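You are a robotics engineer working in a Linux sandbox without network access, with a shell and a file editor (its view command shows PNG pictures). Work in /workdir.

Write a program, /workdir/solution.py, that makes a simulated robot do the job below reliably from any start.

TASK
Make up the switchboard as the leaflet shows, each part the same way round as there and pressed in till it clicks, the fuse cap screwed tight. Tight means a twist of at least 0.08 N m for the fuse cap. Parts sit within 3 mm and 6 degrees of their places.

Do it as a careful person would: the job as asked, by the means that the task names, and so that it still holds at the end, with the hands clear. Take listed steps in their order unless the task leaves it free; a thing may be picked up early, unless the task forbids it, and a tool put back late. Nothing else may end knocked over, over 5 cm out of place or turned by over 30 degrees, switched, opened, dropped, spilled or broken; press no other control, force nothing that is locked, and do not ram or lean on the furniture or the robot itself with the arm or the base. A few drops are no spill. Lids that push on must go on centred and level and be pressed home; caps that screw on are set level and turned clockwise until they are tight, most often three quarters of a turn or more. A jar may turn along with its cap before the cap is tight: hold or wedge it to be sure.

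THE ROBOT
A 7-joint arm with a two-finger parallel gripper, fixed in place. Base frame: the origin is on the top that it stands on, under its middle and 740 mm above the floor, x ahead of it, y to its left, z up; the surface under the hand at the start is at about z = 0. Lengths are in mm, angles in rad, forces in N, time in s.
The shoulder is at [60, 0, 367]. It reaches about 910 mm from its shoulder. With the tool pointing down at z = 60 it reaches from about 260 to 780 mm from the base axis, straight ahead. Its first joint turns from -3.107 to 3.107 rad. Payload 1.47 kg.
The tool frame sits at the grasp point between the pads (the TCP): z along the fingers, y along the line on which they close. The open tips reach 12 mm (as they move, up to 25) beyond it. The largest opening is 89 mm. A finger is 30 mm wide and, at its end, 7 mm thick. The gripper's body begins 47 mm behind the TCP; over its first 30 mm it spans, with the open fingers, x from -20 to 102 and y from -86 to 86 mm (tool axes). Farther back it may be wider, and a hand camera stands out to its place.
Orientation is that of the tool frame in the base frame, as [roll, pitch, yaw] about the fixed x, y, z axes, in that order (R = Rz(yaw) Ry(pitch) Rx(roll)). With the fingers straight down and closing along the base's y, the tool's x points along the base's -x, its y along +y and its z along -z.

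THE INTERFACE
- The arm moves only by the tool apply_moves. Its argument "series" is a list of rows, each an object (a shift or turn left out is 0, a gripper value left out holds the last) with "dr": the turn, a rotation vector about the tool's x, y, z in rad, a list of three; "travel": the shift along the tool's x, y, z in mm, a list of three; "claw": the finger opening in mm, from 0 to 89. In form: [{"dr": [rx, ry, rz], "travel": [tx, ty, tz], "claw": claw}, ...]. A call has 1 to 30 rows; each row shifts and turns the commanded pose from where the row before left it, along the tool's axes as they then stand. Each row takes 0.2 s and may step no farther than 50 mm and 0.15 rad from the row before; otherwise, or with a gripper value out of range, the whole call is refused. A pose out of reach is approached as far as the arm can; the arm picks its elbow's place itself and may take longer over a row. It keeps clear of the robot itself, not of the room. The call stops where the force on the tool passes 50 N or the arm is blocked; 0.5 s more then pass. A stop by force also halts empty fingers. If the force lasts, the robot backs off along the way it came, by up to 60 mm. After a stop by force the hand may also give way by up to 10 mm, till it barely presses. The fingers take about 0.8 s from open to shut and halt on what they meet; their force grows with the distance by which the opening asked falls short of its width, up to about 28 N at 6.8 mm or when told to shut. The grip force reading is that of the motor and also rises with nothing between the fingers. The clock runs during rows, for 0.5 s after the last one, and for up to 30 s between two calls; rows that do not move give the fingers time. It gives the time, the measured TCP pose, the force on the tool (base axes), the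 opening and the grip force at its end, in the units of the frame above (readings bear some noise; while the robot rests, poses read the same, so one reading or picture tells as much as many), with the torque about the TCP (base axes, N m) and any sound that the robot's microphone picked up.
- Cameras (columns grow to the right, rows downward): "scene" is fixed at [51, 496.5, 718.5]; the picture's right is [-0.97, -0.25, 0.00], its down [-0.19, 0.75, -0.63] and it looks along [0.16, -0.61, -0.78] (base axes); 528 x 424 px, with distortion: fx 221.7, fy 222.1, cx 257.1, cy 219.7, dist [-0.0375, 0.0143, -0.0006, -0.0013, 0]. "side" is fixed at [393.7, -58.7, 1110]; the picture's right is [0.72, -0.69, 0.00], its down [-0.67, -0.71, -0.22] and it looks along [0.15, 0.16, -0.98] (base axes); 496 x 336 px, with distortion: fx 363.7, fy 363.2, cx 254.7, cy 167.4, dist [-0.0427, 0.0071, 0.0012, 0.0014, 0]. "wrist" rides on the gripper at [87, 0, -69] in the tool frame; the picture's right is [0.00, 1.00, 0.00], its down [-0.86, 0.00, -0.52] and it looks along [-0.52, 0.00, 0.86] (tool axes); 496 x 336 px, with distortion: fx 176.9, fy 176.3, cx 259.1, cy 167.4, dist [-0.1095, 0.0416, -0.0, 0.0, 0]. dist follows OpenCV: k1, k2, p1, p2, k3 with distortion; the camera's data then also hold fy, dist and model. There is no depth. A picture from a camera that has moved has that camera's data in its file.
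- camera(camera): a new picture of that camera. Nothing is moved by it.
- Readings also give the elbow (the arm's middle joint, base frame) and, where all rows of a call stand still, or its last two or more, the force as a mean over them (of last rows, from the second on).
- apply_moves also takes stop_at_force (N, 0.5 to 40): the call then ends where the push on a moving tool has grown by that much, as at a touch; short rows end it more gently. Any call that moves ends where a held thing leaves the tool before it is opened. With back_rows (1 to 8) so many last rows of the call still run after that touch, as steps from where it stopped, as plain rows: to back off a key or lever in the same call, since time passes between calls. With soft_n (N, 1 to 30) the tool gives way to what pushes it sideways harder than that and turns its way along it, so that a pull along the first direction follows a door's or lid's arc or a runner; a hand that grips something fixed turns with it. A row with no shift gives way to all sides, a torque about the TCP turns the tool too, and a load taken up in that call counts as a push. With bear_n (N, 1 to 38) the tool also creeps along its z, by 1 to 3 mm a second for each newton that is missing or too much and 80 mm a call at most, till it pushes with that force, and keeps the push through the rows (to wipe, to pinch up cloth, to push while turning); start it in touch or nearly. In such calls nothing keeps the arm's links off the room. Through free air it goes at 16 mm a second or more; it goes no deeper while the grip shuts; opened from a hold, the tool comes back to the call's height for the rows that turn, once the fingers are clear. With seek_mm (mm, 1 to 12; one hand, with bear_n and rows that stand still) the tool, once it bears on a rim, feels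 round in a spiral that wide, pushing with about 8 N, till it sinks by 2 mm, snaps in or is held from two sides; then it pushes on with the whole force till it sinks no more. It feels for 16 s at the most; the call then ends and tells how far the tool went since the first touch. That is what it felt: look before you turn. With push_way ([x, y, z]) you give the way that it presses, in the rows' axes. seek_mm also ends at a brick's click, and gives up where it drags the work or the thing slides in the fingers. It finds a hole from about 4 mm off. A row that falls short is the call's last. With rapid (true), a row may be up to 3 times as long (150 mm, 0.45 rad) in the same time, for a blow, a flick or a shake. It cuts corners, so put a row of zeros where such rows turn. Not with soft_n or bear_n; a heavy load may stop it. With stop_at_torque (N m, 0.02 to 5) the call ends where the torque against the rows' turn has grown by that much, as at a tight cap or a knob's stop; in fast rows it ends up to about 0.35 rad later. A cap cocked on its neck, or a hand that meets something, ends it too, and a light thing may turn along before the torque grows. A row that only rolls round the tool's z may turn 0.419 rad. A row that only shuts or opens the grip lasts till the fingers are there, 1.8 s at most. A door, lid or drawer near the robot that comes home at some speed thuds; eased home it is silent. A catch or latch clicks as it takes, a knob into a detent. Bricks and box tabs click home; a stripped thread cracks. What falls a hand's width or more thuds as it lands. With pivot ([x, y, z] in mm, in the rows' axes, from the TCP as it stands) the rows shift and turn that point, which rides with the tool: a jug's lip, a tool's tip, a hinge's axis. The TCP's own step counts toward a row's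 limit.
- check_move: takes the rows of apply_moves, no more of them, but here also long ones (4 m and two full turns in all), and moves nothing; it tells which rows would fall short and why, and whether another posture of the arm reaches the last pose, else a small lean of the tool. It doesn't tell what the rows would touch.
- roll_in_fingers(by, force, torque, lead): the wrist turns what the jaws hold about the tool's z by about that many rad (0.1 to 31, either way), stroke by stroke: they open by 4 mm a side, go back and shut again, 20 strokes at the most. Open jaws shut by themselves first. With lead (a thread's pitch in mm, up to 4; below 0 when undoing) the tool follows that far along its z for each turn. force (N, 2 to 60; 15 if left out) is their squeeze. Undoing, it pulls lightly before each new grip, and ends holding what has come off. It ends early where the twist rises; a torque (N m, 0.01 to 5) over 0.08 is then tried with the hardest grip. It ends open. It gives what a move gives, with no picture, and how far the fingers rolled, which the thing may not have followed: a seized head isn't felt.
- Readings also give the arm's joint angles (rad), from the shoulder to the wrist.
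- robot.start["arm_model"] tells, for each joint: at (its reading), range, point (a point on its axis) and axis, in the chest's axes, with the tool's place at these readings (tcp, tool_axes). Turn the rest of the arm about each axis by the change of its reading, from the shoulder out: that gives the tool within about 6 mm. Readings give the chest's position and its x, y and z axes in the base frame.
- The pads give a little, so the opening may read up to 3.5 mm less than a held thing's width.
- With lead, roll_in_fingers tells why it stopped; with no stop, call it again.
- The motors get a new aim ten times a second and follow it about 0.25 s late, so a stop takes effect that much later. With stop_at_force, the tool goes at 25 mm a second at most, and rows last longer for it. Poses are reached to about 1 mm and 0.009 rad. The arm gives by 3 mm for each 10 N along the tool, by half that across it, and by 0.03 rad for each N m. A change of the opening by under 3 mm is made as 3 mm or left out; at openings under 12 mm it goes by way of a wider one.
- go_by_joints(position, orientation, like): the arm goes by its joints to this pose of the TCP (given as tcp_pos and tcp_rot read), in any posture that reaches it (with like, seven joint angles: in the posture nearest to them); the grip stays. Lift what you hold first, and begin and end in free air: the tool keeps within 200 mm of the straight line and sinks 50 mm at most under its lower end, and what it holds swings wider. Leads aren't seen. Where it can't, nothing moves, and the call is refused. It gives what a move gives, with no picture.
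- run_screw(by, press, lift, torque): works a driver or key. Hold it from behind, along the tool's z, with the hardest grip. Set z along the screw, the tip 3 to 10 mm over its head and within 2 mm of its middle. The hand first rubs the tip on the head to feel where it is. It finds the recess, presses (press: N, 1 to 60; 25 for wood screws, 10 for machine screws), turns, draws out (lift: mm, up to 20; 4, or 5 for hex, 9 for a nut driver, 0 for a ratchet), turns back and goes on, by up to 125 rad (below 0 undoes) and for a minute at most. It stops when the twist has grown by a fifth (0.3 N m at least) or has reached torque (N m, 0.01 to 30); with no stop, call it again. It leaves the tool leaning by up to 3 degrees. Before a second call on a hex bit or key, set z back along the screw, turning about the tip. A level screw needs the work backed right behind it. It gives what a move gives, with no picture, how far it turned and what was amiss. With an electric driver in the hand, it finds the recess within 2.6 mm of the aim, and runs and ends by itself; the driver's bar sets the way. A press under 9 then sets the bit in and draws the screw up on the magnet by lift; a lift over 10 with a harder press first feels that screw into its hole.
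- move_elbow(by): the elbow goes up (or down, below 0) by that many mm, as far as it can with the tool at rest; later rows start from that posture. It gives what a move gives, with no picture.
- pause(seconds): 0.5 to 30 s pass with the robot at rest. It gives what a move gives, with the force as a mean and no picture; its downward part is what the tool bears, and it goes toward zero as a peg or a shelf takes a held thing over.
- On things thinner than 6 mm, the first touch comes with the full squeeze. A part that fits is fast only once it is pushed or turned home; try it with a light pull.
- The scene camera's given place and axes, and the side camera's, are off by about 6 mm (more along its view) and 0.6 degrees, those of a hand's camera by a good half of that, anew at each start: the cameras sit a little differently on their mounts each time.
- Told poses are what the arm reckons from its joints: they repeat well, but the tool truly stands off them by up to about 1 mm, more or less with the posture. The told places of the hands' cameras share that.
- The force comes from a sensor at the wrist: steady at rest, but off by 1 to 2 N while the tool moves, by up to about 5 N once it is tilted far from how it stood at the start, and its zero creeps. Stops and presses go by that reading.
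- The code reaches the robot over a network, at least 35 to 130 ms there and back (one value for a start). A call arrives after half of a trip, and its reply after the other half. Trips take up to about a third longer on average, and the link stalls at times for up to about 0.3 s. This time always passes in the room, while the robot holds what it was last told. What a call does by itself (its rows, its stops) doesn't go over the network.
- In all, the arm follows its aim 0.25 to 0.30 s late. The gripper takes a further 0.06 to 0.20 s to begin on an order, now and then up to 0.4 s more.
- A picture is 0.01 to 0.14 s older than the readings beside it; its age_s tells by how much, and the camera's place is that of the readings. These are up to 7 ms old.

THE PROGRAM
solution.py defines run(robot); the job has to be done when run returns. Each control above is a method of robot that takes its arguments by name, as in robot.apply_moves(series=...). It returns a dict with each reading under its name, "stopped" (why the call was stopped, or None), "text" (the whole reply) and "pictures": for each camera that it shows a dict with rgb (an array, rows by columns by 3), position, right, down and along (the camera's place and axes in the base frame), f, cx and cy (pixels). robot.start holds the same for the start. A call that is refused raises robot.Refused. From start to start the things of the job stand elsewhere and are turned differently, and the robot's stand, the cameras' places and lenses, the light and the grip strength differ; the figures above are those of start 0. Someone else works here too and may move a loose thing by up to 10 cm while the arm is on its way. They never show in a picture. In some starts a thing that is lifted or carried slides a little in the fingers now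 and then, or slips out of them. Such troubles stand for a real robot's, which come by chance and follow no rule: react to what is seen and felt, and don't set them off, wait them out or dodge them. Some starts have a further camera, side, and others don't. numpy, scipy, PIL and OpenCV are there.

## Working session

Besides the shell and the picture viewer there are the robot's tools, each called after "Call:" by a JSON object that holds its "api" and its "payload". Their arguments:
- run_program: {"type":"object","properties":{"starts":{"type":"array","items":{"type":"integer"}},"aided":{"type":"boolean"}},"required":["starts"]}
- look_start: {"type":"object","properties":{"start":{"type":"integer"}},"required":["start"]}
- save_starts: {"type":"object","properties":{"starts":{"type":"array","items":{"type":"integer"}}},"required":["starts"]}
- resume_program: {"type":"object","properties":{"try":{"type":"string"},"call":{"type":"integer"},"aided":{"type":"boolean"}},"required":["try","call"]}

Start 0 reads:
time: 0.0
tcp_pos: [461.0, 42.4, 325.9]
tcp_rot: [-3.142, 0.0, 3.138]
force: [0.0, 0.0, 0.0]
torque: [0.0, 0.0, 0.0]
opening: 88.8
finger_force: 0.1
joint angles: [1.524, -0.731, -1.168, 2.227, -0.686, 1.323, -2.466]
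elbow: [99.9, -182.2, 598.8]
chest position: [0.1, -0.0, 366.9]
chest axes: [[1.0, -0.0004, 0.0], [0.0004, 1.0, 0.0], [0.0, 0.0, 1.0]]
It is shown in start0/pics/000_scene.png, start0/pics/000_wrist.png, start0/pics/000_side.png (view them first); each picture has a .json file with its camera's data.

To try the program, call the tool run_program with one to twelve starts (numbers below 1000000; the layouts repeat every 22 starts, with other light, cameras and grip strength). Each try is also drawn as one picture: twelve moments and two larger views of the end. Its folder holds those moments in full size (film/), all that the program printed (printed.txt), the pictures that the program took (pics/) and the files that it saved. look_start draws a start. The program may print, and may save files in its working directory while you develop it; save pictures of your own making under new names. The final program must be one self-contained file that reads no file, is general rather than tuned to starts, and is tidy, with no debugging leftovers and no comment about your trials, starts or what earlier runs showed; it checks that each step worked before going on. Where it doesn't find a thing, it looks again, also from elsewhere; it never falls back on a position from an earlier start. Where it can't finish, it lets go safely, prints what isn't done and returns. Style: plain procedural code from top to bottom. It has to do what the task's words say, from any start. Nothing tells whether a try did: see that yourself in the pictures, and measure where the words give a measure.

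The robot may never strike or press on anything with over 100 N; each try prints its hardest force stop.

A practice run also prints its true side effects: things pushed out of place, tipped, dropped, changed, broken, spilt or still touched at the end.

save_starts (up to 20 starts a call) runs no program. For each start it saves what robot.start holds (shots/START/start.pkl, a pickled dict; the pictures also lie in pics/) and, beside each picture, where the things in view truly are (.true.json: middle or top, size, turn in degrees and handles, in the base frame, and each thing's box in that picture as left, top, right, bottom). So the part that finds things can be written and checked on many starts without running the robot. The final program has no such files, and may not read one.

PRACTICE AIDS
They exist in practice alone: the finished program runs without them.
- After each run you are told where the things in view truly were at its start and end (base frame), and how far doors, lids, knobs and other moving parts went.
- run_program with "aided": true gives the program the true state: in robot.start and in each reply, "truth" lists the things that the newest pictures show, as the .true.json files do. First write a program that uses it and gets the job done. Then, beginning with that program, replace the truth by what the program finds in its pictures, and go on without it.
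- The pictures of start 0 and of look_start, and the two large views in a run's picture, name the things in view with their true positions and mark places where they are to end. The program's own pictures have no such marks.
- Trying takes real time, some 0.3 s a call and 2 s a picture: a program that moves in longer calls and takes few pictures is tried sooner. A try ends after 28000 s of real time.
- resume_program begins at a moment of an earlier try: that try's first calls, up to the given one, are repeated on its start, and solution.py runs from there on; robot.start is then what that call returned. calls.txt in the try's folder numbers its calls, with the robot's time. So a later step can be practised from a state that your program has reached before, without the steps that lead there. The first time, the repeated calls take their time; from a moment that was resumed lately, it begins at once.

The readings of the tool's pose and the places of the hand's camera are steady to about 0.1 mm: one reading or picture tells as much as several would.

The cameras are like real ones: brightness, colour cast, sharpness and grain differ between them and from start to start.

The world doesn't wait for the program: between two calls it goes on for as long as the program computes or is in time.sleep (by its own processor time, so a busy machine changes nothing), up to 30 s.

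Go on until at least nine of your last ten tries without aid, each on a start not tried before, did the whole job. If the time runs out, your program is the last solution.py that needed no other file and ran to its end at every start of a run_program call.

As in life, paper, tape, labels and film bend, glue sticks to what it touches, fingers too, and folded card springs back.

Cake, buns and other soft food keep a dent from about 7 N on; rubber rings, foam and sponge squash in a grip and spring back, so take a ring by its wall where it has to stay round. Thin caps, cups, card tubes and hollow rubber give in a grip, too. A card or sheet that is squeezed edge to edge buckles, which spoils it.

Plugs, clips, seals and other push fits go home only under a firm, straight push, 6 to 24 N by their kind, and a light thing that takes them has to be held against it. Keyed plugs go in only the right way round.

```bash
cd /workdir; ls -laR . | head -50; cat start0/pics/*.json; nproc; python3 -V
```

```text
.:
total 16
drwxr-xr-x  4 agent agent 4096 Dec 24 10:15 .
drwxr-xr-x 22 root  root  4096 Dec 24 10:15 ..
drwxr-xr-x  2 agent agent 4096 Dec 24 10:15 pics
drwxr-xr-x  3 agent agent 4096 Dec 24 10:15 start0

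./pics:
total 8
drwxr-xr-x 2 agent agent 4096 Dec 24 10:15 .
drwxr-xr-x 4 agent agent 4096 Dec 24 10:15 ..

./start0:
total 12
drwxr-xr-x 3 agent agent 4096 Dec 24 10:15 .
drwxr-xr-x 4 agent agent 4096 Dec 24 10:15 ..
drwxr-xr-x 2 agent agent 4096 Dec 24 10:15 pics

./start0/pics:
total 852
drwxr-xr-x 2 agent agent   4096 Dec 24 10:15 .
drwxr-xr-x 3 agent agent   4096 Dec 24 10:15 ..
-rw-r--r-- 1 agent agent    275 Jan  1  1970 000_scene.json
-rw-r--r-- 1 agent agent 325504 Jan  1  1970 000_scene.png
-rw-r--r-- 1 agent agent    269 Jan  1  1970 000_side.json
-rw-r--r-- 1 agent agent 277858 Jan  1  1970 000_side.png
-rw-r--r-- 1 agent agent    264 Jan  1  1970 000_wrist.json
-rw-r--r-- 1 agent agent 242921 Jan  1  1970 000_wrist.png
{"position": [51.0, 496.5, 718.5], "right": [-0.9683, -0.2496, 0.0], "down": [-0.1946, 0.7548, -0.6264], "along": [0.1564, -0.6066, -0.7795], "f": 221.7, "cx": 257.1, "cy": 219.7, "fy": 222.1, "dist": [-0.0375, 0.0143, -0.0006, -0.0013, 0], "model": "radial", "age_s": 0.113}{"position": [393.7, -58.7, 1110.0], "right": [0.725, -0.6887, 0.0], "down": [-0.6722, -0.7076, -0.2178], "along": [0.15, 0.1579, -0.976], "f": 363.7, "cx": 254.7, "cy": 167.4, "fy": 363.2, "dist": [-0.0427, 0.0071, 0.0012, 0.0014, 0], "model": "radial", "age_s": 0.05}{"position": [374.1, 42.8, 394.9], "right": [0.0033, 1.0, -0.0012], "down": [0.857, -0.0023, 0.5154], "along": [0.5154, -0.0027, -0.857], "f": 176.9, "cx": 259.1, "cy": 167.4, "fy": 176.3, "dist": [-0.1095, 0.0416, -0.0, 0.0, 0], "model": "radial", "age_s": 0.025}2
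Python 3.13.15
```

View /workdir/start0/pics/000_scene.png

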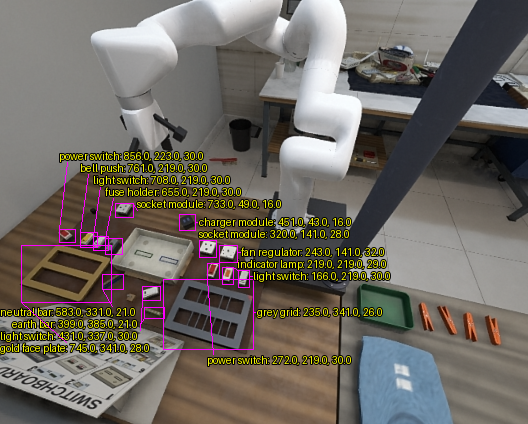

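View /workdir/start0/pics/000_wrist.png

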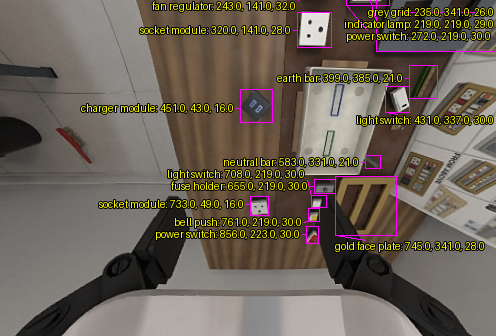

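View /workdir/start0/pics/000_side.png

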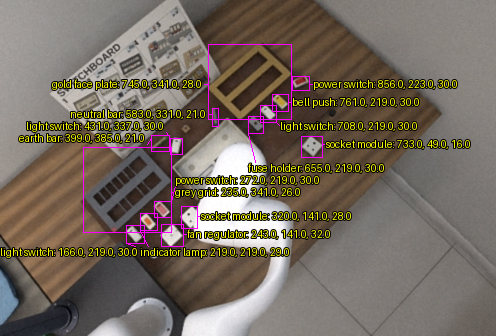

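Call:
{"api": "save_starts", "payload": {"starts": [0,1,2,3,4,5,6,7,8,9,10,11,12,13,14,15,16,17,18,19]}}

```text
shots/0: start.pkl, pics/000_scene.true.json, pics/000_wrist.true.json, pics/000_side.true.json
shots/1: start.pkl, pics/000_scene.true.json, pics/000_wrist.true.json, pics/000_side.true.json
shots/2: start.pkl, pics/000_scene.true.json, pics/000_wrist.true.json, pics/000_side.true.json
shots/3: start.pkl, pics/000_scene.true.json, pics/000_wrist.true.json, pics/000_side.true.json
shots/4: start.pkl, pics/000_scene.true.json, pics/000_wrist.true.json, pics/000_side.true.json
shots/5: start.pkl, pics/000_scene.true.json, pics/000_wrist.true.json, pics/000_side.true.json
shots/6: start.pkl, pics/000_scene.true.json, pics/000_wrist.true.json, pics/000_side.true.json
shots/7: start.pkl, pics/000_scene.true.json, pics/000_wrist.true.json, pics/000_side.true.json
shots/8: start.pkl, pics/000_scene.true.json, pics/000_wrist.true.json, pics/000_side.true.json
shots/9: start.pkl, pics/000_scene.true.json, pics/000_wrist.true.json, pics/000_side.true.json
shots/10: start.pkl, pics/000_scene.true.json, pics/000_wrist.true.json, pics/000_side.true.json
shots/11: start.pkl, pics/000_scene.true.json, pics/000_wrist.true.json, pics/000_side.true.json
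shots/12: start.pkl, pics/000_scene.true.json, pics/000_wrist.true.json, pics/000_side.true.json
shots/13: start.pkl, pics/000_scene.true.json, pics/000_wrist.true.json, pics/000_side.true.json
shots/14: start.pkl, pics/000_scene.true.json, pics/000_wrist.true.json, pics/000_side.true.json
shots/15: start.pkl, pics/000_scene.true.json, pics/000_wrist.true.json, pics/000_side.true.json
shots/16: start.pkl, pics/000_scene.true.json, pics/000_wrist.true.json, pics/000_side.true.json
shots/17: start.pkl, pics/000_scene.true.json, pics/000_wrist.true.json, pics/000_side.true.json
shots/18: start.pkl, pics/000_scene.true.json, pics/000_wrist.true.json, pics/000_side.true.json
shots/19: start.pkl, pics/000_scene.true.json, pics/000_wrist.true.json, pics/000_side.true.json
```

Call:
{"api": "look_start", "payload": {"start": 1}}

```text
time: 0.0
tcp_pos: [459.5, -57.2, 314.8]
tcp_rot: [3.142, 0.0, -3.142]
force: [0.0, 0.0, 0.0]
torque: [0.0, 0.0, 0.0]
opening: 88.8
finger_force: 0.2
joint angles: [-1.67, -0.911, 1.203, 2.227, 0.841, 1.422, 2.316]
elbow: [131.0, 213.9, 561.9]
chest position: [0.0, 0.1, 366.9]
chest axes: [[1.0, 0.0, 0.0], [0.0, 1.0, 0.0], [0.0, 0.0, 1.0]]
pictures: runs/002_start1/pics/000_scene.png, runs/002_start1/pics/000_wrist.png, runs/002_start1/pics/000_side.png
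```

```bash
cd /workdir; ls shots/0 shots/0/pics; cat shots/0/pics/000_scene.true.json; echo; python3 -c "
import pickle
s=pickle.load(open('shots/0/start.pkl','rb'))
for k,v in s.items():
    if k!='pictures': print(k,v)
for k,v in s['pictures'].items():
    print(k,{a:(b if a!='rgb' else b.shape) for a,b in v.items()})
"; pip list 2>/dev/null
```

```text
shots/0:
pics
start.pkl

shots/0/pics:
000_scene.json
000_scene.png
000_scene.true.json
000_side.json
000_side.png
000_side.true.json
000_wrist.json
000_wrist.png
000_wrist.true.json
{"time_s": 0.0, "things": [{"name": "neutral bar", "centre": [583.0, 331.0, 21.0], "size": [60.0, 12.0, 18.0], "yaw": 57.0, "tilt": 0, "foot_top_z": [12.0, 30.0], "box": [102, 274, 123, 289]}, {"name": "earth bar", "centre": [399.0, 385.0, 21.0], "size": [60.0, 12.0, 18.0], "yaw": -2.0, "tilt": 0, "foot_top_z": [12.0, 30.0], "box": [144, 307, 164, 318]}, {"name": "grey grid", "centre": [235.0, 341.0, 26.0], "size": [226.0, 150.0, 13.0], "yaw": 0.0, "tilt": 0, "foot_top_z": [19.0, 32.0], "box": [163, 279, 253, 349]}, {"name": "indicator lamp", "centre": [219.0, 219.0, 29.0], "size": [23.0, 45.0, 34.0], "yaw": 0.0, "tilt": 0, "foot_top_z": [12.0, 46.0], "box": [222, 267, 233, 284]}, {"name": "fuse holder", "centre": [655.0, 219.0, 30.0], "size": [23.0, 45.0, 36.0], "yaw": 0.0, "tilt": 0, "foot_top_z": [12.0, 48.0], "box": [105, 238, 122, 254]}, {"name": "light switch", "centre": [431.0, 337.0, 30.0], "size": [23.0, 45.0, 36.0], "yaw": -54.0, "tilt": 0, "foot_top_z": [12.0, 48.0], "box": [142, 286, 160, 300]}, {"name": "light switch", "centre": [166.0, 219.0, 30.0], "size": [23.0, 45.0, 36.0], "yaw": 0.0, "tilt": 0, "foot_top_z": [12.0, 48.0], "box": [238, 270, 249, 287]}, {"name": "light switch", "centre": [708.0, 219.0, 30.0], "size": [23.0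, 45.0, 36.0], "yaw": 0.0, "tilt": 0, "foot_top_z": [12.0, 48.0], "box": [93, 236, 108, 250]}, {"name": "bell push", "centre": [761.0, 219.0, 30.0], "size": [23.0, 45.0, 36.0], "yaw": 0.0, "tilt": 0, "foot_top_z": [12.0, 48.0], "box": [80, 232, 97, 247]}, {"name": "fan regulator", "centre": [243.0, 141.0, 32.0], "size": [46.0, 45.0, 40.0], "yaw": 0.0, "tilt": 0, "foot_top_z": [12.0, 52.0], "box": [219, 245, 237, 262]}, {"name": "socket module", "centre": [320.0, 141.0, 28.0], "size": [46.0, 45.0, 32.0], "yaw": 0.0, "tilt": 0, "foot_top_z": [12.0, 44.0], "box": [199, 240, 216, 257]}, {"name": "socket module", "centre": [733.0, 49.0, 16.0], "size": [46.0, 45.0, 32.0], "yaw": -84.0, "tilt": 0, "foot_top_z": [0.0, 32.0], "box": [115, 203, 133, 217]}, {"name": "charger module", "centre": [451.0, 43.0, 16.0], "size": [46.0, 45.0, 32.0], "yaw": -43.0, "tilt": 0, "foot_top_z": [0.0, 32.0], "box": [179, 214, 195, 230]}, {"name": "power switch", "centre": [272.0, 219.0, 30.0], "size": [23.0, 45.0, 36.0], "yaw": 0.0, "tilt": 0, "foot_top_z": [12.0, 48.0], "box": [207, 263, 219, 279]}, {"name": "power switch", "centre": [856.0, 223.0, 30.0], "size": [23.0, 45.0, 36.0], "yaw": -109.0, "tilt": 0, "foot_top_z": [12.0, 48.0], "box": [59, 229, 75, 242]}, {"name": "gold face plate", "centre": [745.0, 341.0, 28.0], "size": [230.0, 154.0, 8.0], "yaw": 0.0, "tilt": 0, "foot_top_z": [24.0, 32.0], "box": [21, 245, 111, 302]}]}
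stopped None
text time: 0.0
tcp_pos: [461.0, 42.4, 325.9]
tcp_rot: [-3.142, 0.0, 3.138]
force: [0.0, 0.0, 0.0]
torque: [0.0, 0.0, 0.0]
opening: 88.8
finger_force: 0.1
joint angles: [1.524, -0.731, -1.168, 2.227, -0.686, 1.323, -2.466]
elbow: [99.9, -182.2, 598.8]
chest position: [0.1, -0.0, 366.9]
chest axes: [[1.0, -0.0004, 0.0], [0.0004, 1.0, 0.0], [0.0, 0.0, 1.0]]
time 0.0
tcp_pos [461.0, 42.4, 325.9]
tcp_rot [-3.142, 0.0, 3.138]
force [0.0, 0.0, 0.0]
torque [0.0, 0.0, 0.0]
opening 88.8
finger_force 0.1
joint angles [1.524, -0.731, -1.168, 2.227, -0.686, 1.323, -2.466]
elbow [99.9, -182.2, 598.8]
chest position [0.1, -0.0, 366.9]
chest axes [[1.0, -0.0004, 0.0], [0.0004, 1.0, 0.0], [0.0, 0.0, 1.0]]
arm_model {'at': [1.52437, -0.73112, -1.16797, 2.22652, -0.68609, 1.32226, -2.4665], 'range': [[-3.05433, 3.05433], [-2.02458, 2.05949], [-3.05433, 3.05433], [-0.05236, 3.15905], [-3.05433, 3.05433], [-1.65806, 3.10669], [-3.05433, 3.05433]], 'point': [[60.0, 0.0, 0.0], [60.0, 0.0, 0.0], [50.9, -195.4, 218.2], [99.9, -182.4, 231.9], [401.7, -4.8, 205.6], [401.7, -4.8, 205.6], [461.1, 42.6, 108.5]], 'axis': [[0.0, 0.0, 1.0], [-0.9989, 0.0464, 0.0], [-0.031, -0.667, 0.7444], [-0.3598, 0.7023, 0.6143], [0.758, 0.6039, -0.2464], [-0.623, 0.7822, 0.0004], [-0.0007, -0.0001, -1.0]], 'slides': [False, False, False, False, False, False, False], 'tcp': [461.0, 42.6, -41.3], 'tool_axes': [[-1.0, 0.0025, 0.0007], [0.0025, 1.0, -0.0001], [-0.0007, -0.0001, -1.0]]}
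scene {'position': array([ 51. , 496.5, 718.5]), 'right': array([-0.9683, -0.2496,  0.    ]), 'down': array([-0.1946,  0.7548, -0.6264]), 'along': array([ 0.1564, -0.6066, -0.7795]), 'f': 221.7, 'cx': 257.1, 'cy': 219.7, 'fy': 222.1, 'dist': array([-0.0375,  0.0143, -0.0006, -0.0013,  0.    ]), 'model': 'radial', 'age_s': 0.113, 'rgb': (424, 528, 3)}
wrist {'position': array([374.1,  42.8, 394.9]), 'right': array([ 0.0033,  1.    , -0.0012]), 'down': array([ 0.857 , -0.0023,  0.5154]), 'along': array([ 0.5154, -0.0027, -0.857 ]), 'f': 176.9, 'cx': 259.1, 'cy': 167.4, 'fy': 176.3, 'dist': array([-0.1095,  0.0416, -0.    ,  0.    ,  0.    ]), 'model': 'radial', 'age_s': 0.025, 'rgb': (336, 496, 3)}
side {'position': array([ 393.7,  -58.7, 1110. ]), 'right': array([ 0.725 , -0.6887,  0.    ]), 'down': array([-0.6722, -0.7076, -0.2178]), 'along': array([ 0.15  ,  0.1579, -0.976 ]), 'f': 363.7, 'cx': 254.7, 'cy': 167.4, 'fy': 363.2, 'dist': array([-0.0427,  0.0071,  0.0012,  0.0014,  0.    ]), 'model': 'radial', 'age_s': 0.05, 'rgb': (336, 496, 3)}
```

View /workdir/runs/002_start1/pics/000_scene.png

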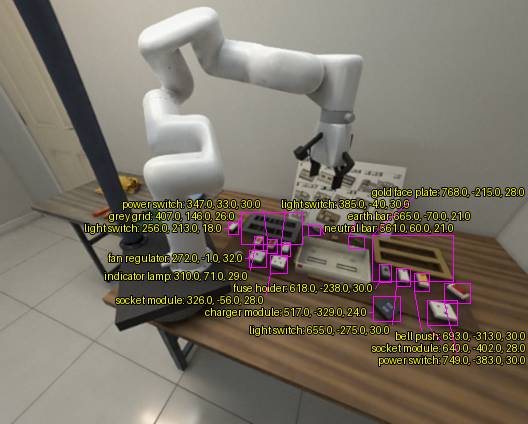

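```bash
cd /workdir; mkdir -p v; cat > up.py <<'E'
import sys,cv2
# up.py in out scale [x0 y0 x1 y1]
im=cv2.imread(sys.argv[1]); s=float(sys.argv[3])
if len(sys.argv)>4:
    x0,y0,x1,y1=map(int,sys.argv[4:8]); im=im[y0:y1,x0:x1]
cv2.imwrite(sys.argv[2],cv2.resize(im,None,fx=s,fy=s,interpolation=cv2.INTER_CUBIC))
E
python3 up.py shots/0/pics/000_side.png v/a.png 4 40 0 340 260
python3 up.py shots/0/pics/000_wrist.png v/b.png 4 220 0 496 280
python3 up.py shots/1/pics/000_scene.png v/c.png 5 220 150 480 340
python3 - <<'E'
import json,glob
for i in range(20):
    d={}
    for f in glob.glob(f'/workdir/shots/{i}/pics/*.true.json'):
        for t in json.load(open(f))['things']:
            d[(t['name'],tuple(t['centre']))]=t
    print('==',i)
    if i<6:
      for k,t in d.items(): print('  ',t['name'],t['centre'],t['size'],t['yaw'],t['tilt'],t['foot_top_z'],{a:b for a,b in t.items() if a not in('name','centre','size','yaw','tilt','foot_top_z','box')})
    else: print([k[0] for k in d])
E
```

```text
== 0
   neutral bar [583.0, 331.0, 21.0] [60.0, 12.0, 18.0] 57.0 0 [12.0, 30.0] {}
   earth bar [399.0, 385.0, 21.0] [60.0, 12.0, 18.0] -2.0 0 [12.0, 30.0] {}
   grey grid [235.0, 341.0, 26.0] [226.0, 150.0, 13.0] 0.0 0 [19.0, 32.0] {}
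   indicator lamp [219.0, 219.0, 29.0] [23.0, 45.0, 34.0] 0.0 0 [12.0, 46.0] {}
   fuse holder [655.0, 219.0, 30.0] [23.0, 45.0, 36.0] 0.0 0 [12.0, 48.0] {}
   light switch [431.0, 337.0, 30.0] [23.0, 45.0, 36.0] -54.0 0 [12.0, 48.0] {}
   light switch [166.0, 219.0, 30.0] [23.0, 45.0, 36.0] 0.0 0 [12.0, 48.0] {}
   light switch [708.0, 219.0, 30.0] [23.0, 45.0, 36.0] 0.0 0 [12.0, 48.0] {}
   bell push [761.0, 219.0, 30.0] [23.0, 45.0, 36.0] 0.0 0 [12.0, 48.0] {}
   fan regulator [243.0, 141.0, 32.0] [46.0, 45.0, 40.0] 0.0 0 [12.0, 52.0] {}
   socket module [320.0, 141.0, 28.0] [46.0, 45.0, 32.0] 0.0 0 [12.0, 44.0] {}
   socket module [733.0, 49.0, 16.0] [46.0, 45.0, 32.0] -84.0 0 [0.0, 32.0] {}
   charger module [451.0, 43.0, 16.0] [46.0, 45.0, 32.0] -43.0 0 [0.0, 32.0] {}
   power switch [272.0, 219.0, 30.0] [23.0, 45.0, 36.0] 0.0 0 [12.0, 48.0] {}
   power switch [856.0, 223.0, 30.0] [23.0, 45.0, 36.0] -109.0 0 [12.0, 48.0] {}
   gold face plate [745.0, 341.0, 28.0] [230.0, 154.0, 8.0] 0.0 0 [24.0, 32.0] {}
== 1
   neutral bar [561.0, 60.0, 21.0] [60.0, 12.0, 18.0] 94.0 0 [12.0, 30.0] {}
   earth bar [665.0, -70.0, 21.0] [60.0, 12.0, 18.0] -78.0 0 [12.0, 30.0] {}
   grey grid [407.0, 146.0, 26.0] [226.0, 150.0, 13.0] -45.0 0 [19.0, 32.0] {}
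   indicator lamp [310.0, 71.0, 29.0] [23.0, 45.0, 34.0] -45.0 0 [12.0, 46.0] {}
   fuse holder [618.0, -238.0, 30.0] [23.0, 45.0, 36.0] -45.0 0 [12.0, 48.0] {}
   light switch [385.0, -4.0, 30.0] [23.0, 45.0, 36.0] -45.0 0 [12.0, 48.0] {}
   light switch [256.0, 213.0, 18.0] [23.0, 45.0, 36.0] -53.0 0 [0.0, 36.0] {}
   light switch [655.0, -275.0, 30.0] [23.0, 45.0, 36.0] -45.0 0 [12.0, 48.0] {}
   bell push [693.0, -313.0, 30.0] [23.0, 45.0, 36.0] -45.0 0 [12.0, 48.0] {}
   fan regulator [272.0, -1.0, 32.0] [46.0, 45.0, 40.0] -45.0 0 [12.0, 52.0] {}
   socket module [326.0, -56.0, 28.0] [46.0, 45.0, 32.0] -45.0 0 [12.0, 44.0] {}
   socket module [640.0, -402.0, 28.0] [46.0, 45.0, 32.0] 141.0 0 [12.0, 44.0] {}
   charger module [517.0, -329.0, 24.0] [46.0, 45.0, 32.0] -83.0 18 [-2.0, 49.0] {}
   power switch [347.0, 33.0, 30.0] [23.0, 45.0, 36.0] -45.0 0 [12.0, 48.0] {}
   power switch [749.0, -383.0, 30.0] [23.0, 45.0, 36.0] 177.0 0 [12.0, 48.0] {}
   gold face plate [768.0, -215.0, 28.0] [230.0, 154.0, 8.0] -45.0 0 [24.0, 32.0] {}
== 2
   neutral bar [573.0, 47.0, 21.0] [60.0, 12.0, 18.0] 18.0 0 [12.0, 30.0] {}
   earth bar [639.0, -109.0, 21.0] [60.0, 12.0, 18.0] -84.0 0 [12.0, 30.0] {}
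   grey grid [407.0, 146.0, 26.0] [226.0, 150.0, 13.0] -45.0 0 [19.0, 32.0] {}
   indicator lamp [310.0, 71.0, 29.0] [23.0, 45.0, 34.0] -45.0 0 [12.0, 46.0] {}
   fuse holder [618.0, -238.0, 30.0] [23.0, 45.0, 36.0] -45.0 0 [12.0, 48.0] {}
   light switch [385.0, -4.0, 30.0] [23.0, 45.0, 36.0] -45.0 0 [12.0, 48.0] {}
   light switch [232.0, 160.0, 30.0] [23.0, 45.0, 36.0] -1.0 0 [12.0, 48.0] {}
   light switch [655.0, -275.0, 30.0] [23.0, 45.0, 36.0] -45.0 0 [12.0, 48.0] {}
   bell push [693.0, -313.0, 30.0] [23.0, 45.0, 36.0] -45.0 0 [12.0, 48.0] {}
   fan regulator [390.0, -223.0, 20.0] [46.0, 45.0, 40.0] 69.0 0 [0.0, 40.0] {}
   socket module [326.0, -56.0, 28.0] [46.0, 45.0, 32.0] -45.0 0 [12.0, 44.0] {}
   socket module [607.0, -476.0, 16.0] [46.0, 45.0, 32.0] 51.0 0 [0.0, 32.0] {}
   charger module [459.0, -312.0, 16.0] [46.0, 45.0, 32.0] -163.0 0 [0.0, 32.0] {}
   power switch [550.0, -17.0, 30.0] [23.0, 45.0, 36.0] 27.0 0 [12.0, 48.0] {}
   power switch [756.0, -398.0, 30.0] [23.0, 45.0, 36.0] 22.0 0 [12.0, 48.0] {}
   gold face plate [768.0, -215.0, 28.0] [230.0, 154.0, 8.0] -45.0 0 [24.0, 32.0] {}
== 3
   neutral bar [393.0, -289.0, 21.0] [60.0, 12.0, 18.0] 83.0 0 [12.0, 30.0] {}
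   earth bar [412.0, -431.0, 21.0] [60.0, 12.0, 18.0] -91.0 0 [12.0, 30.0] {}
   grey grid [391.0, -85.0, 26.0] [226.0, 150.0, 13.0] -90.0 0 [19.0, 32.0] {}
   indicator lamp [282.0, -51.0, 29.0] [23.0, 45.0, 34.0] 28.0 0 [12.0, 46.0] {}
   fuse holder [269.0, -505.0, 30.0] [23.0, 45.0, 36.0] -90.0 0 [12.0, 48.0] {}
   light switch [269.0, -175.0, 30.0] [23.0, 45.0, 36.0] -90.0 0 [12.0, 48.0] {}
   light switch [278.0, 12.0, 30.0] [23.0, 45.0, 36.0] 26.0 0 [12.0, 48.0] {}
   light switch [269.0, -558.0, 30.0] [23.0, 45.0, 36.0] -90.0 0 [12.0, 48.0] {}
   bell push [261.0, -648.0, 30.0] [23.0, 45.0, 36.0] -31.0 0 [12.0, 48.0] {}
   fan regulator [191.0, -93.0, 32.0] [46.0, 45.0, 40.0] -90.0 0 [12.0, 52.0] {}
   socket module [191.0, -170.0, 28.0] [46.0, 45.0, 32.0] -90.0 0 [12.0, 44.0] {}
   socket module [101.0, -626.0, 16.0] [46.0, 45.0, 32.0] -143.0 0 [0.0, 32.0] {}
   charger module [150.0, -386.0, 28.0] [46.0, 45.0, 32.0] -99.0 0 [12.0, 44.0] {}
   power switch [269.0, -122.0, 30.0] [23.0, 45.0, 36.0] -90.0 0 [12.0, 48.0] {}
   power switch [257.0, -738.0, 18.0] [23.0, 45.0, 36.0] 90.0 49 [-3.0, 38.0] {}
   gold face plate [391.0, -595.0, 28.0] [230.0, 154.0, 8.0] -90.0 0 [24.0, 32.0] {}
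== 4
   neutral bar [566.0, 19.0, 21.0] [60.0, 12.0, 18.0] 162.0 0 [12.0, 30.0] {}
   earth bar [639.0, -82.0, 21.0] [60.0, 12.0, 18.0] -45.0 0 [12.0, 30.0] {}
   grey grid [407.0, 146.0, 26.0] [226.0, 150.0, 13.0] -45.0 0 [19.0, 32.0] {}
   indicator lamp [310.0, 71.0, 29.0] [23.0, 45.0, 34.0] -45.0 0 [12.0, 46.0] {}
   fuse holder [665.0, -40.0, 30.0] [23.0, 45.0, 36.0] -103.0 0 [12.0, 48.0] {}
   light switch [385.0, -4.0, 30.0] [23.0, 45.0, 36.0] -45.0 0 [12.0, 48.0] {}
   light switch [272.0, 108.0, 30.0] [23.0, 45.0, 36.0] -45.0 0 [12.0, 48.0] {}
   light switch [641.0, -256.0, 30.0] [23.0, 45.0, 36.0] 19.0 0 [12.0, 48.0] {}
   bell push [693.0, -313.0, 30.0] [23.0, 45.0, 36.0] -45.0 0 [12.0, 48.0] {}
   fan regulator [272.0, -1.0, 32.0] [46.0, 45.0, 40.0] -45.0 0 [12.0, 52.0] {}
   socket module [326.0, -56.0, 28.0] [46.0, 45.0, 32.0] -45.0 0 [12.0, 44.0] {}
   socket module [536.0, -387.0, 16.0] [46.0, 45.0, 32.0] 58.0 0 [0.0, 32.0] {}
   charger module [566.0, -296.0, 28.0] [46.0, 45.0, 32.0] -45.0 0 [12.0, 44.0] {}
   power switch [347.0, 33.0, 30.0] [23.0, 45.0, 36.0] -45.0 0 [12.0, 48.0] {}
   power switch [731.0, -366.0, 30.0] [23.0, 45.0, 36.0] 43.0 0 [12.0, 48.0] {}
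   gold face plate [768.0, -215.0, 28.0] [230.0, 154.0, 8.0] -45.0 0 [24.0, 32.0] {}
== 5
   neutral bar [689.0, -63.0, 21.0] [60.0, 12.0, 18.0] -63.0 0 [12.0, 30.0] {}
   earth bar [639.0, -82.0, 21.0] [60.0, 12.0, 18.0] -45.0 0 [12.0, 30.0] {}
   grey grid [407.0, 146.0, 26.0] [226.0, 150.0, 13.0] -45.0 0 [19.0, 32.0] {}
   indicator lamp [310.0, 71.0, 29.0] [23.0, 45.0, 34.0] -45.0 0 [12.0, 46.0] {}
   fuse holder [525.0, 23.0, 30.0] [23.0, 45.0, 36.0] 130.0 0 [12.0, 48.0] {}
   light switch [385.0, -4.0, 30.0] [23.0, 45.0, 36.0] -45.0 0 [12.0, 48.0] {}
   light switch [228.0, 184.0, 25.0] [23.0, 45.0, 36.0] -138.0 30 [-3.0, 53.0] {}
   light switch [635.0, -272.0, 30.0] [23.0, 45.0, 36.0] -6.0 0 [12.0, 48.0] {}
   bell push [693.0, -313.0, 30.0] [23.0, 45.0, 36.0] -45.0 0 [12.0, 48.0] {}
   fan regulator [363.0, -186.0, 26.0] [46.0, 45.0, 40.0] -144.0 20 [-1.0, 52.0] {}
   socket module [326.0, -56.0, 28.0] [46.0, 45.0, 32.0] -45.0 0 [12.0, 44.0] {}
   socket module [604.0, -354.0, 28.0] [46.0, 45.0, 32.0] -126.0 0 [12.0, 44.0] {}
   charger module [441.0, -280.0, 16.0] [46.0, 45.0, 32.0] 113.0 0 [0.0, 32.0] {}
   power switch [347.0, 33.0, 30.0] [23.0, 45.0, 36.0] -45.0 0 [12.0, 48.0] {}
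   power switch [769.0, -376.0, 30.0] [23.0, 45.0, 36.0] -154.0 0 [12.0, 48.0] {}
   gold face plate [768.0, -215.0, 28.0] [230.0, 154.0, 8.0] -45.0 0 [24.0, 32.0] {}
== 6
['neutral bar', 'earth bar', 'grey grid', 'indicator lamp', 'fuse holder', 'light switch', 'light switch', 'light switch', 'bell push', 'fan regulator', 'socket module', 'socket module', 'charger module', 'power switch', 'power switch', 'gold face plate']
== 7
['neutral bar', 'earth bar', 'grey grid', 'indicator lamp', 'fuse holder', 'light switch', 'light switch', 'light switch', 'bell push', 'fan regulator', 'socket module', 'socket module', 'charger module', 'power switch', 'power switch', 'gold face plate']
== 8
['neutral bar', 'earth bar', 'grey grid', 'indicator lamp', 'fuse holder', 'light switch', 'light switch', 'light switch', 'bell push', 'fan regulator', 'socket module', 'socket module', 'charger module', 'power switch', 'power switch', 'gold face plate']
== 9
['neutral bar', 'earth bar', 'grey grid', 'indicator lamp', 'fuse holder', 'light switch', 'light switch', 'light switch', 'bell push', 'fan regulator', 'socket module', 'socket module', 'charger module', 'power switch', 'power switch', 'gold face plate']
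== 10
['neutral bar', 'earth bar', 'grey grid', 'indicator lamp', 'fuse holder', 'light switch', 'light switch', 'light switch', 'bell push', 'fan regulator', 'socket module', 'socket module', 'charger module', 'power switch', 'power switch', 'gold face plate']
== 11
['neutral bar', 'earth bar', 'grey grid', 'indicator lamp', 'fuse holder', 'light switch', 'light switch', 'light switch', 'bell push', 'fan regulator', 'socket module', 'socket module', 'charger module', 'power switch', 'power switch', 'gold face plate']
== 12
['cartridge fuse', 'neutral bar', 'earth bar', 'grey grid', 'indicator lamp', 'fuse holder', 'light switch', 'light switch', 'light switch', 'bell push', 'fan regulator', 'socket module', 'socket module', 'charger module', 'power switch', 'power switch']
== 13
['neutral bar', 'earth bar', 'grey grid', 'indicator lamp', 'fuse holder', 'light switch', 'light switch', 'light switch', 'bell push', 'fan regulator', 'socket module', 'socket module', 'charger module', 'power switch', 'power switch', 'gold face plate']
== 14
['neutral bar', 'earth bar', 'grey grid', 'indicator lamp', 'fuse holder', 'light switch', 'light switch', 'light switch', 'bell push', 'fan regulator', 'socket module', 'socket module', 'charger module', 'power switch', 'power switch', 'gold face plate']
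== 15
['neutral bar', 'earth bar', 'grey grid', 'indicator lamp', 'fuse holder', 'light switch', 'light switch', 'light switch', 'bell push', 'fan regulator', 'socket module', 'socket module', 'charger module', 'power switch', 'power switch', 'gold face plate']
== 16
['neutral bar', 'earth bar', 'grey grid', 'indicator lamp', 'fuse holder', 'light switch', 'light switch', 'light switch', 'bell push', 'fan regulator', 'socket module', 'socket module', 'charger module', 'power switch', 'power switch', 'gold face plate']
== 17
['neutral bar', 'earth bar', 'grey grid', 'indicator lamp', 'fuse holder', 'light switch', 'light switch', 'light switch', 'bell push', 'fan regulator', 'socket module', 'socket module', 'charger module', 'power switch', 'power switch', 'gold face plate']
== 18
['neutral bar', 'earth bar', 'grey grid', 'indicator lamp', 'fuse holder', 'light switch', 'light switch', 'light switch', 'bell push', 'fan regulator', 'socket module', 'socket module', 'charger module', 'power switch', 'power switch', 'gold face plate']
== 19
['neutral bar', 'earth bar', 'grey grid', 'indicator lamp', 'fuse holder', 'light switch', 'light switch', 'light switch', 'bell push', 'fan regulator', 'socket module', 'socket module', 'charger module', 'power switch', 'power switch', 'gold face plate']
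```

View /workdir/v/a.png

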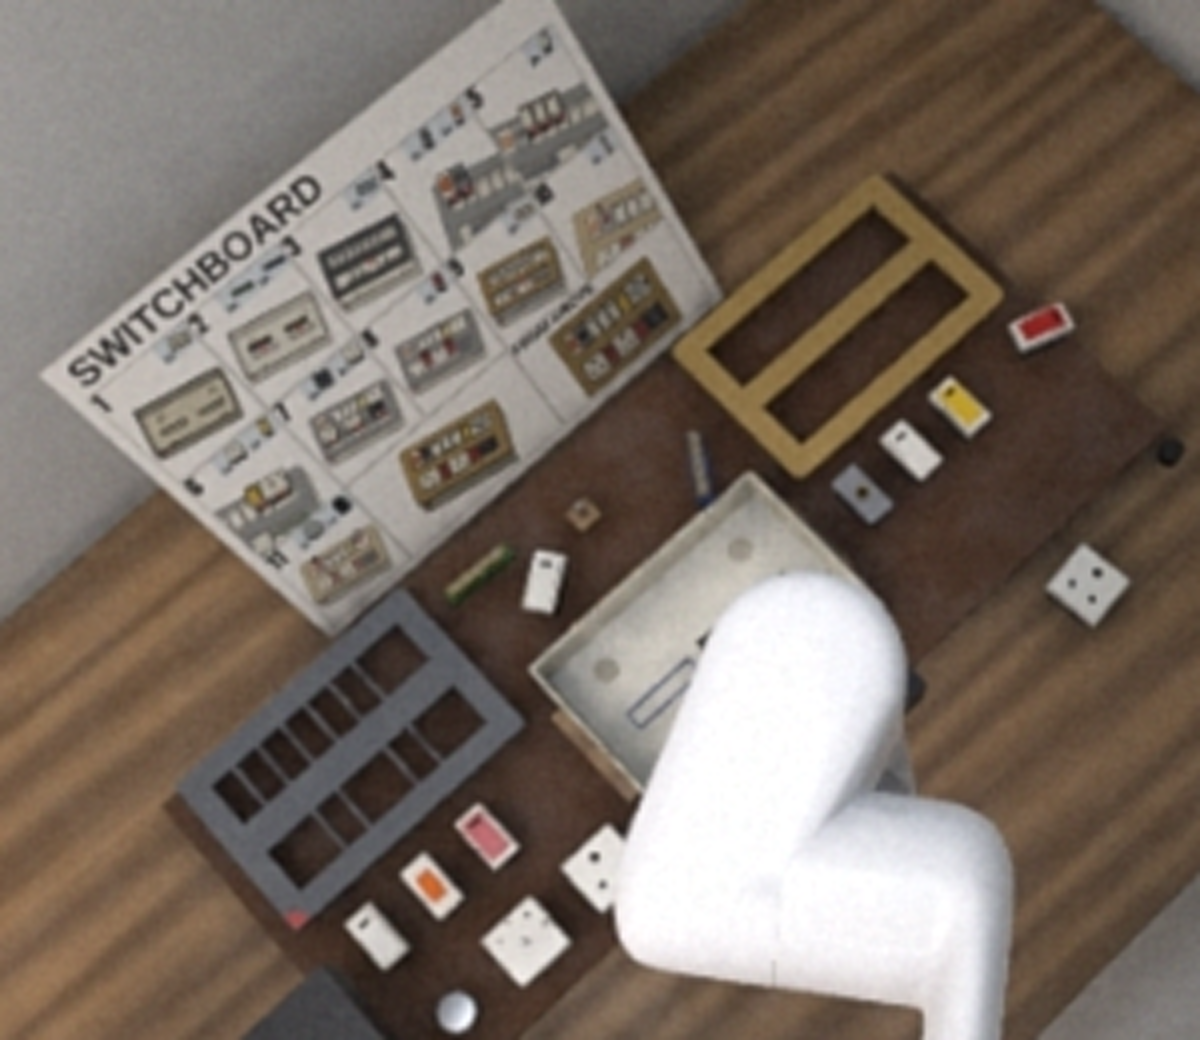

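View /workdir/v/b.png

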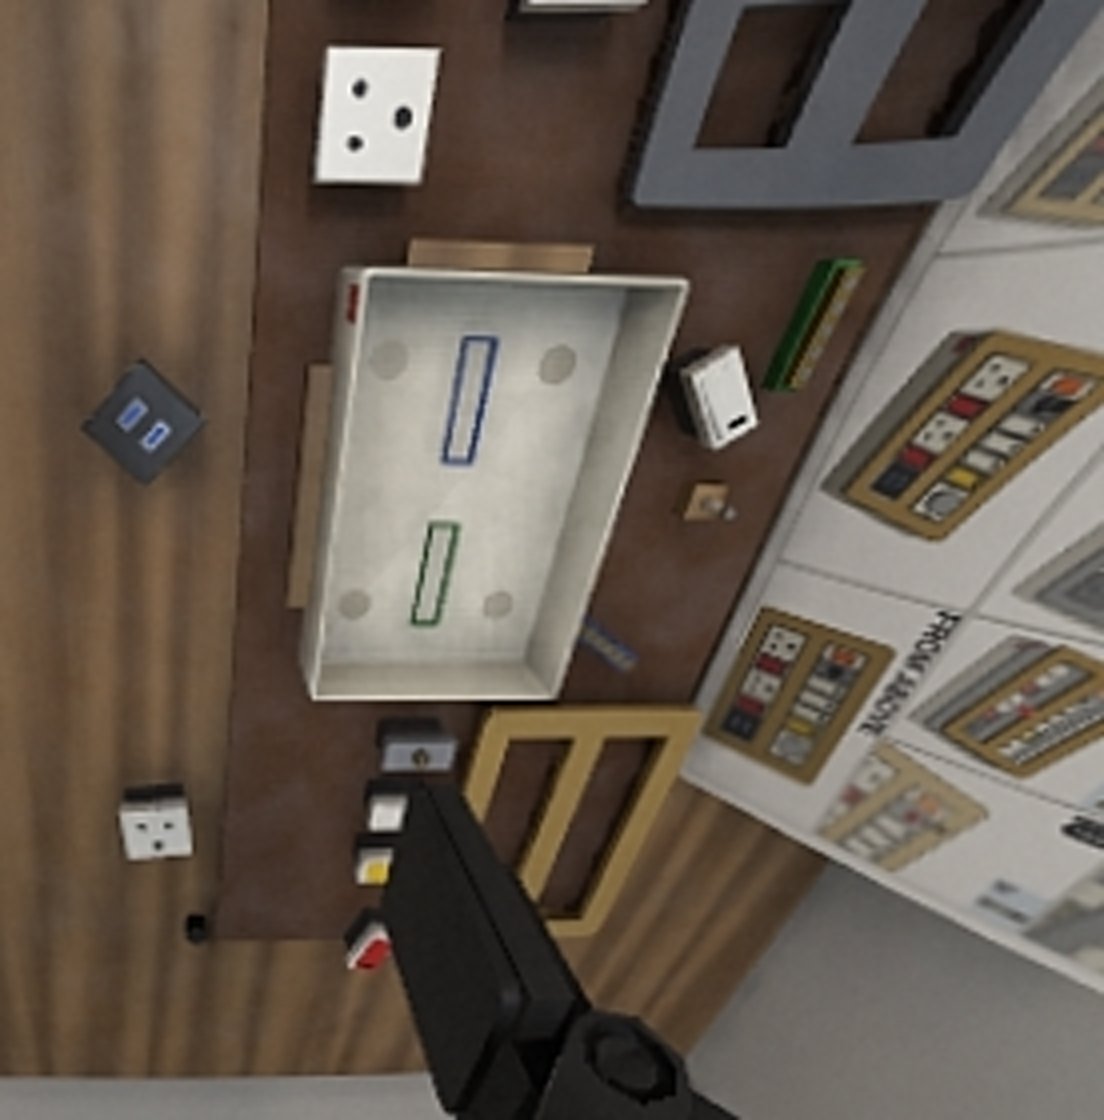

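View /workdir/v/c.png

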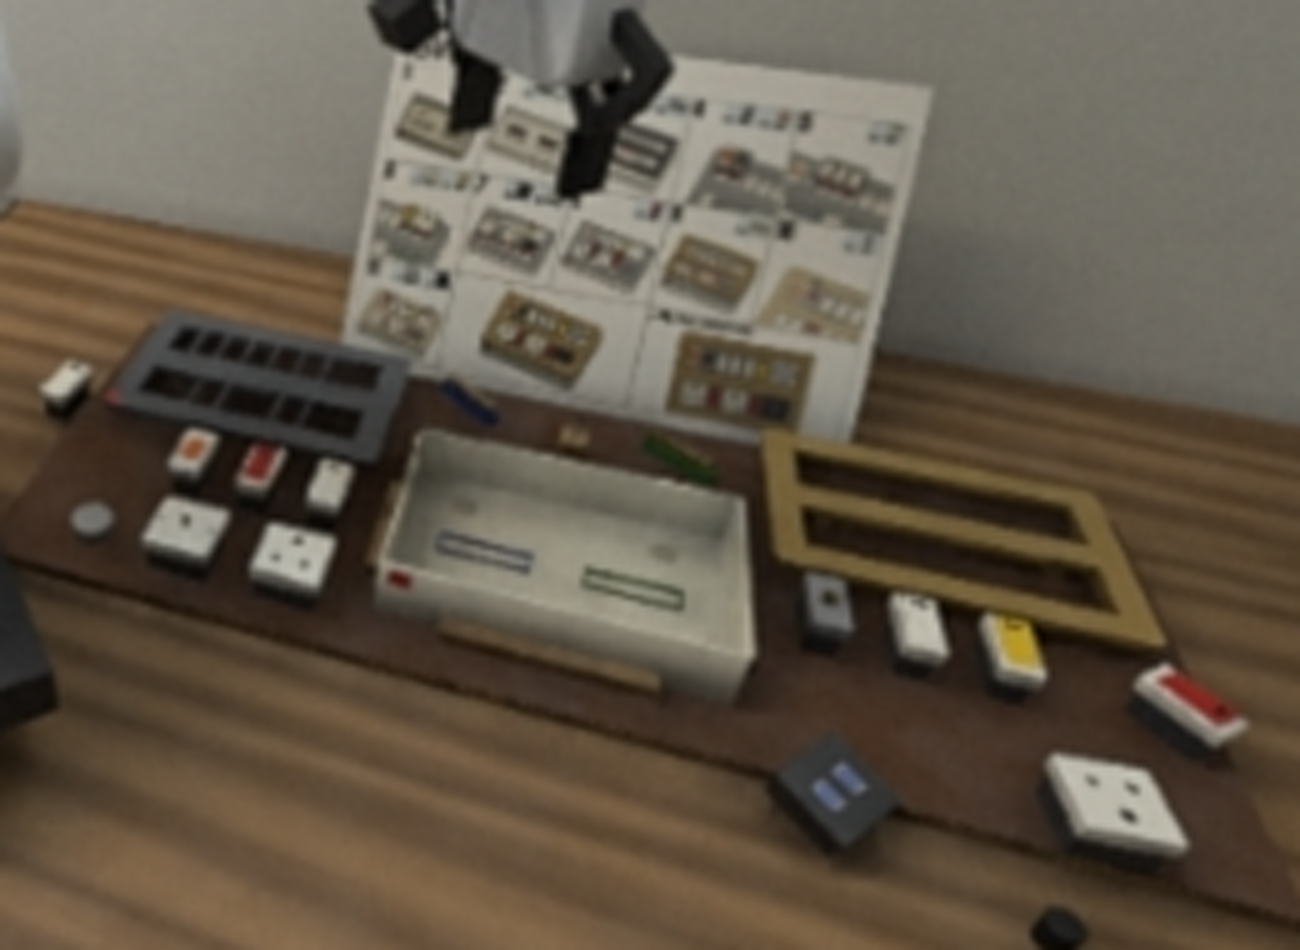

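Call:
{"api": "save_starts", "payload": {"starts": [20,21,22,23,24,25,26,27,28,29,30,31,32,33,34,35,36,37,38,39]}}

```text
shots/20: start.pkl, pics/000_scene.true.json, pics/000_wrist.true.json, pics/000_side.true.json
shots/21: start.pkl, pics/000_scene.true.json, pics/000_wrist.true.json, pics/000_side.true.json
shots/22: start.pkl, pics/000_scene.true.json, pics/000_wrist.true.json, pics/000_side.true.json
shots/23: start.pkl, pics/000_scene.true.json, pics/000_wrist.true.json, pics/000_side.true.json
shots/24: start.pkl, pics/000_scene.true.json, pics/000_wrist.true.json, pics/000_side.true.json
shots/25: start.pkl, pics/000_scene.true.json, pics/000_wrist.true.json, pics/000_side.true.json
shots/26: start.pkl, pics/000_scene.true.json, pics/000_wrist.true.json, pics/000_side.true.json
shots/27: start.pkl, pics/000_scene.true.json, pics/000_wrist.true.json, pics/000_side.true.json
shots/28: start.pkl, pics/000_scene.true.json, pics/000_wrist.true.json, pics/000_side.true.json
shots/29: start.pkl, pics/000_scene.true.json, pics/000_wrist.true.json, pics/000_side.true.json
shots/30: start.pkl, pics/000_scene.true.json, pics/000_wrist.true.json, pics/000_side.true.json
shots/31: start.pkl, pics/000_scene.true.json, pics/000_wrist.true.json, pics/000_side.true.json
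shots/32: start.pkl, pics/000_scene.true.json, pics/000_wrist.true.json, pics/000_side.true.json
shots/33: start.pkl, pics/000_scene.true.json, pics/000_wrist.true.json, pics/000_side.true.json
shots/34: start.pkl, pics/000_scene.true.json, pics/000_wrist.true.json, pics/000_side.true.json
shots/35: start.pkl, pics/000_scene.true.json, pics/000_wrist.true.json, pics/000_side.true.json
shots/36: start.pkl, pics/000_scene.true.json, pics/000_wrist.true.json, pics/000_side.true.json
shots/37: start.pkl, pics/000_scene.true.json, pics/000_wrist.true.json, pics/000_side.true.json
shots/38: start.pkl, pics/000_scene.true.json, pics/000_wrist.true.json, pics/000_side.true.json
shots/39: start.pkl, pics/000_scene.true.json, pics/000_wrist.true.json, pics/000_side.true.json
```

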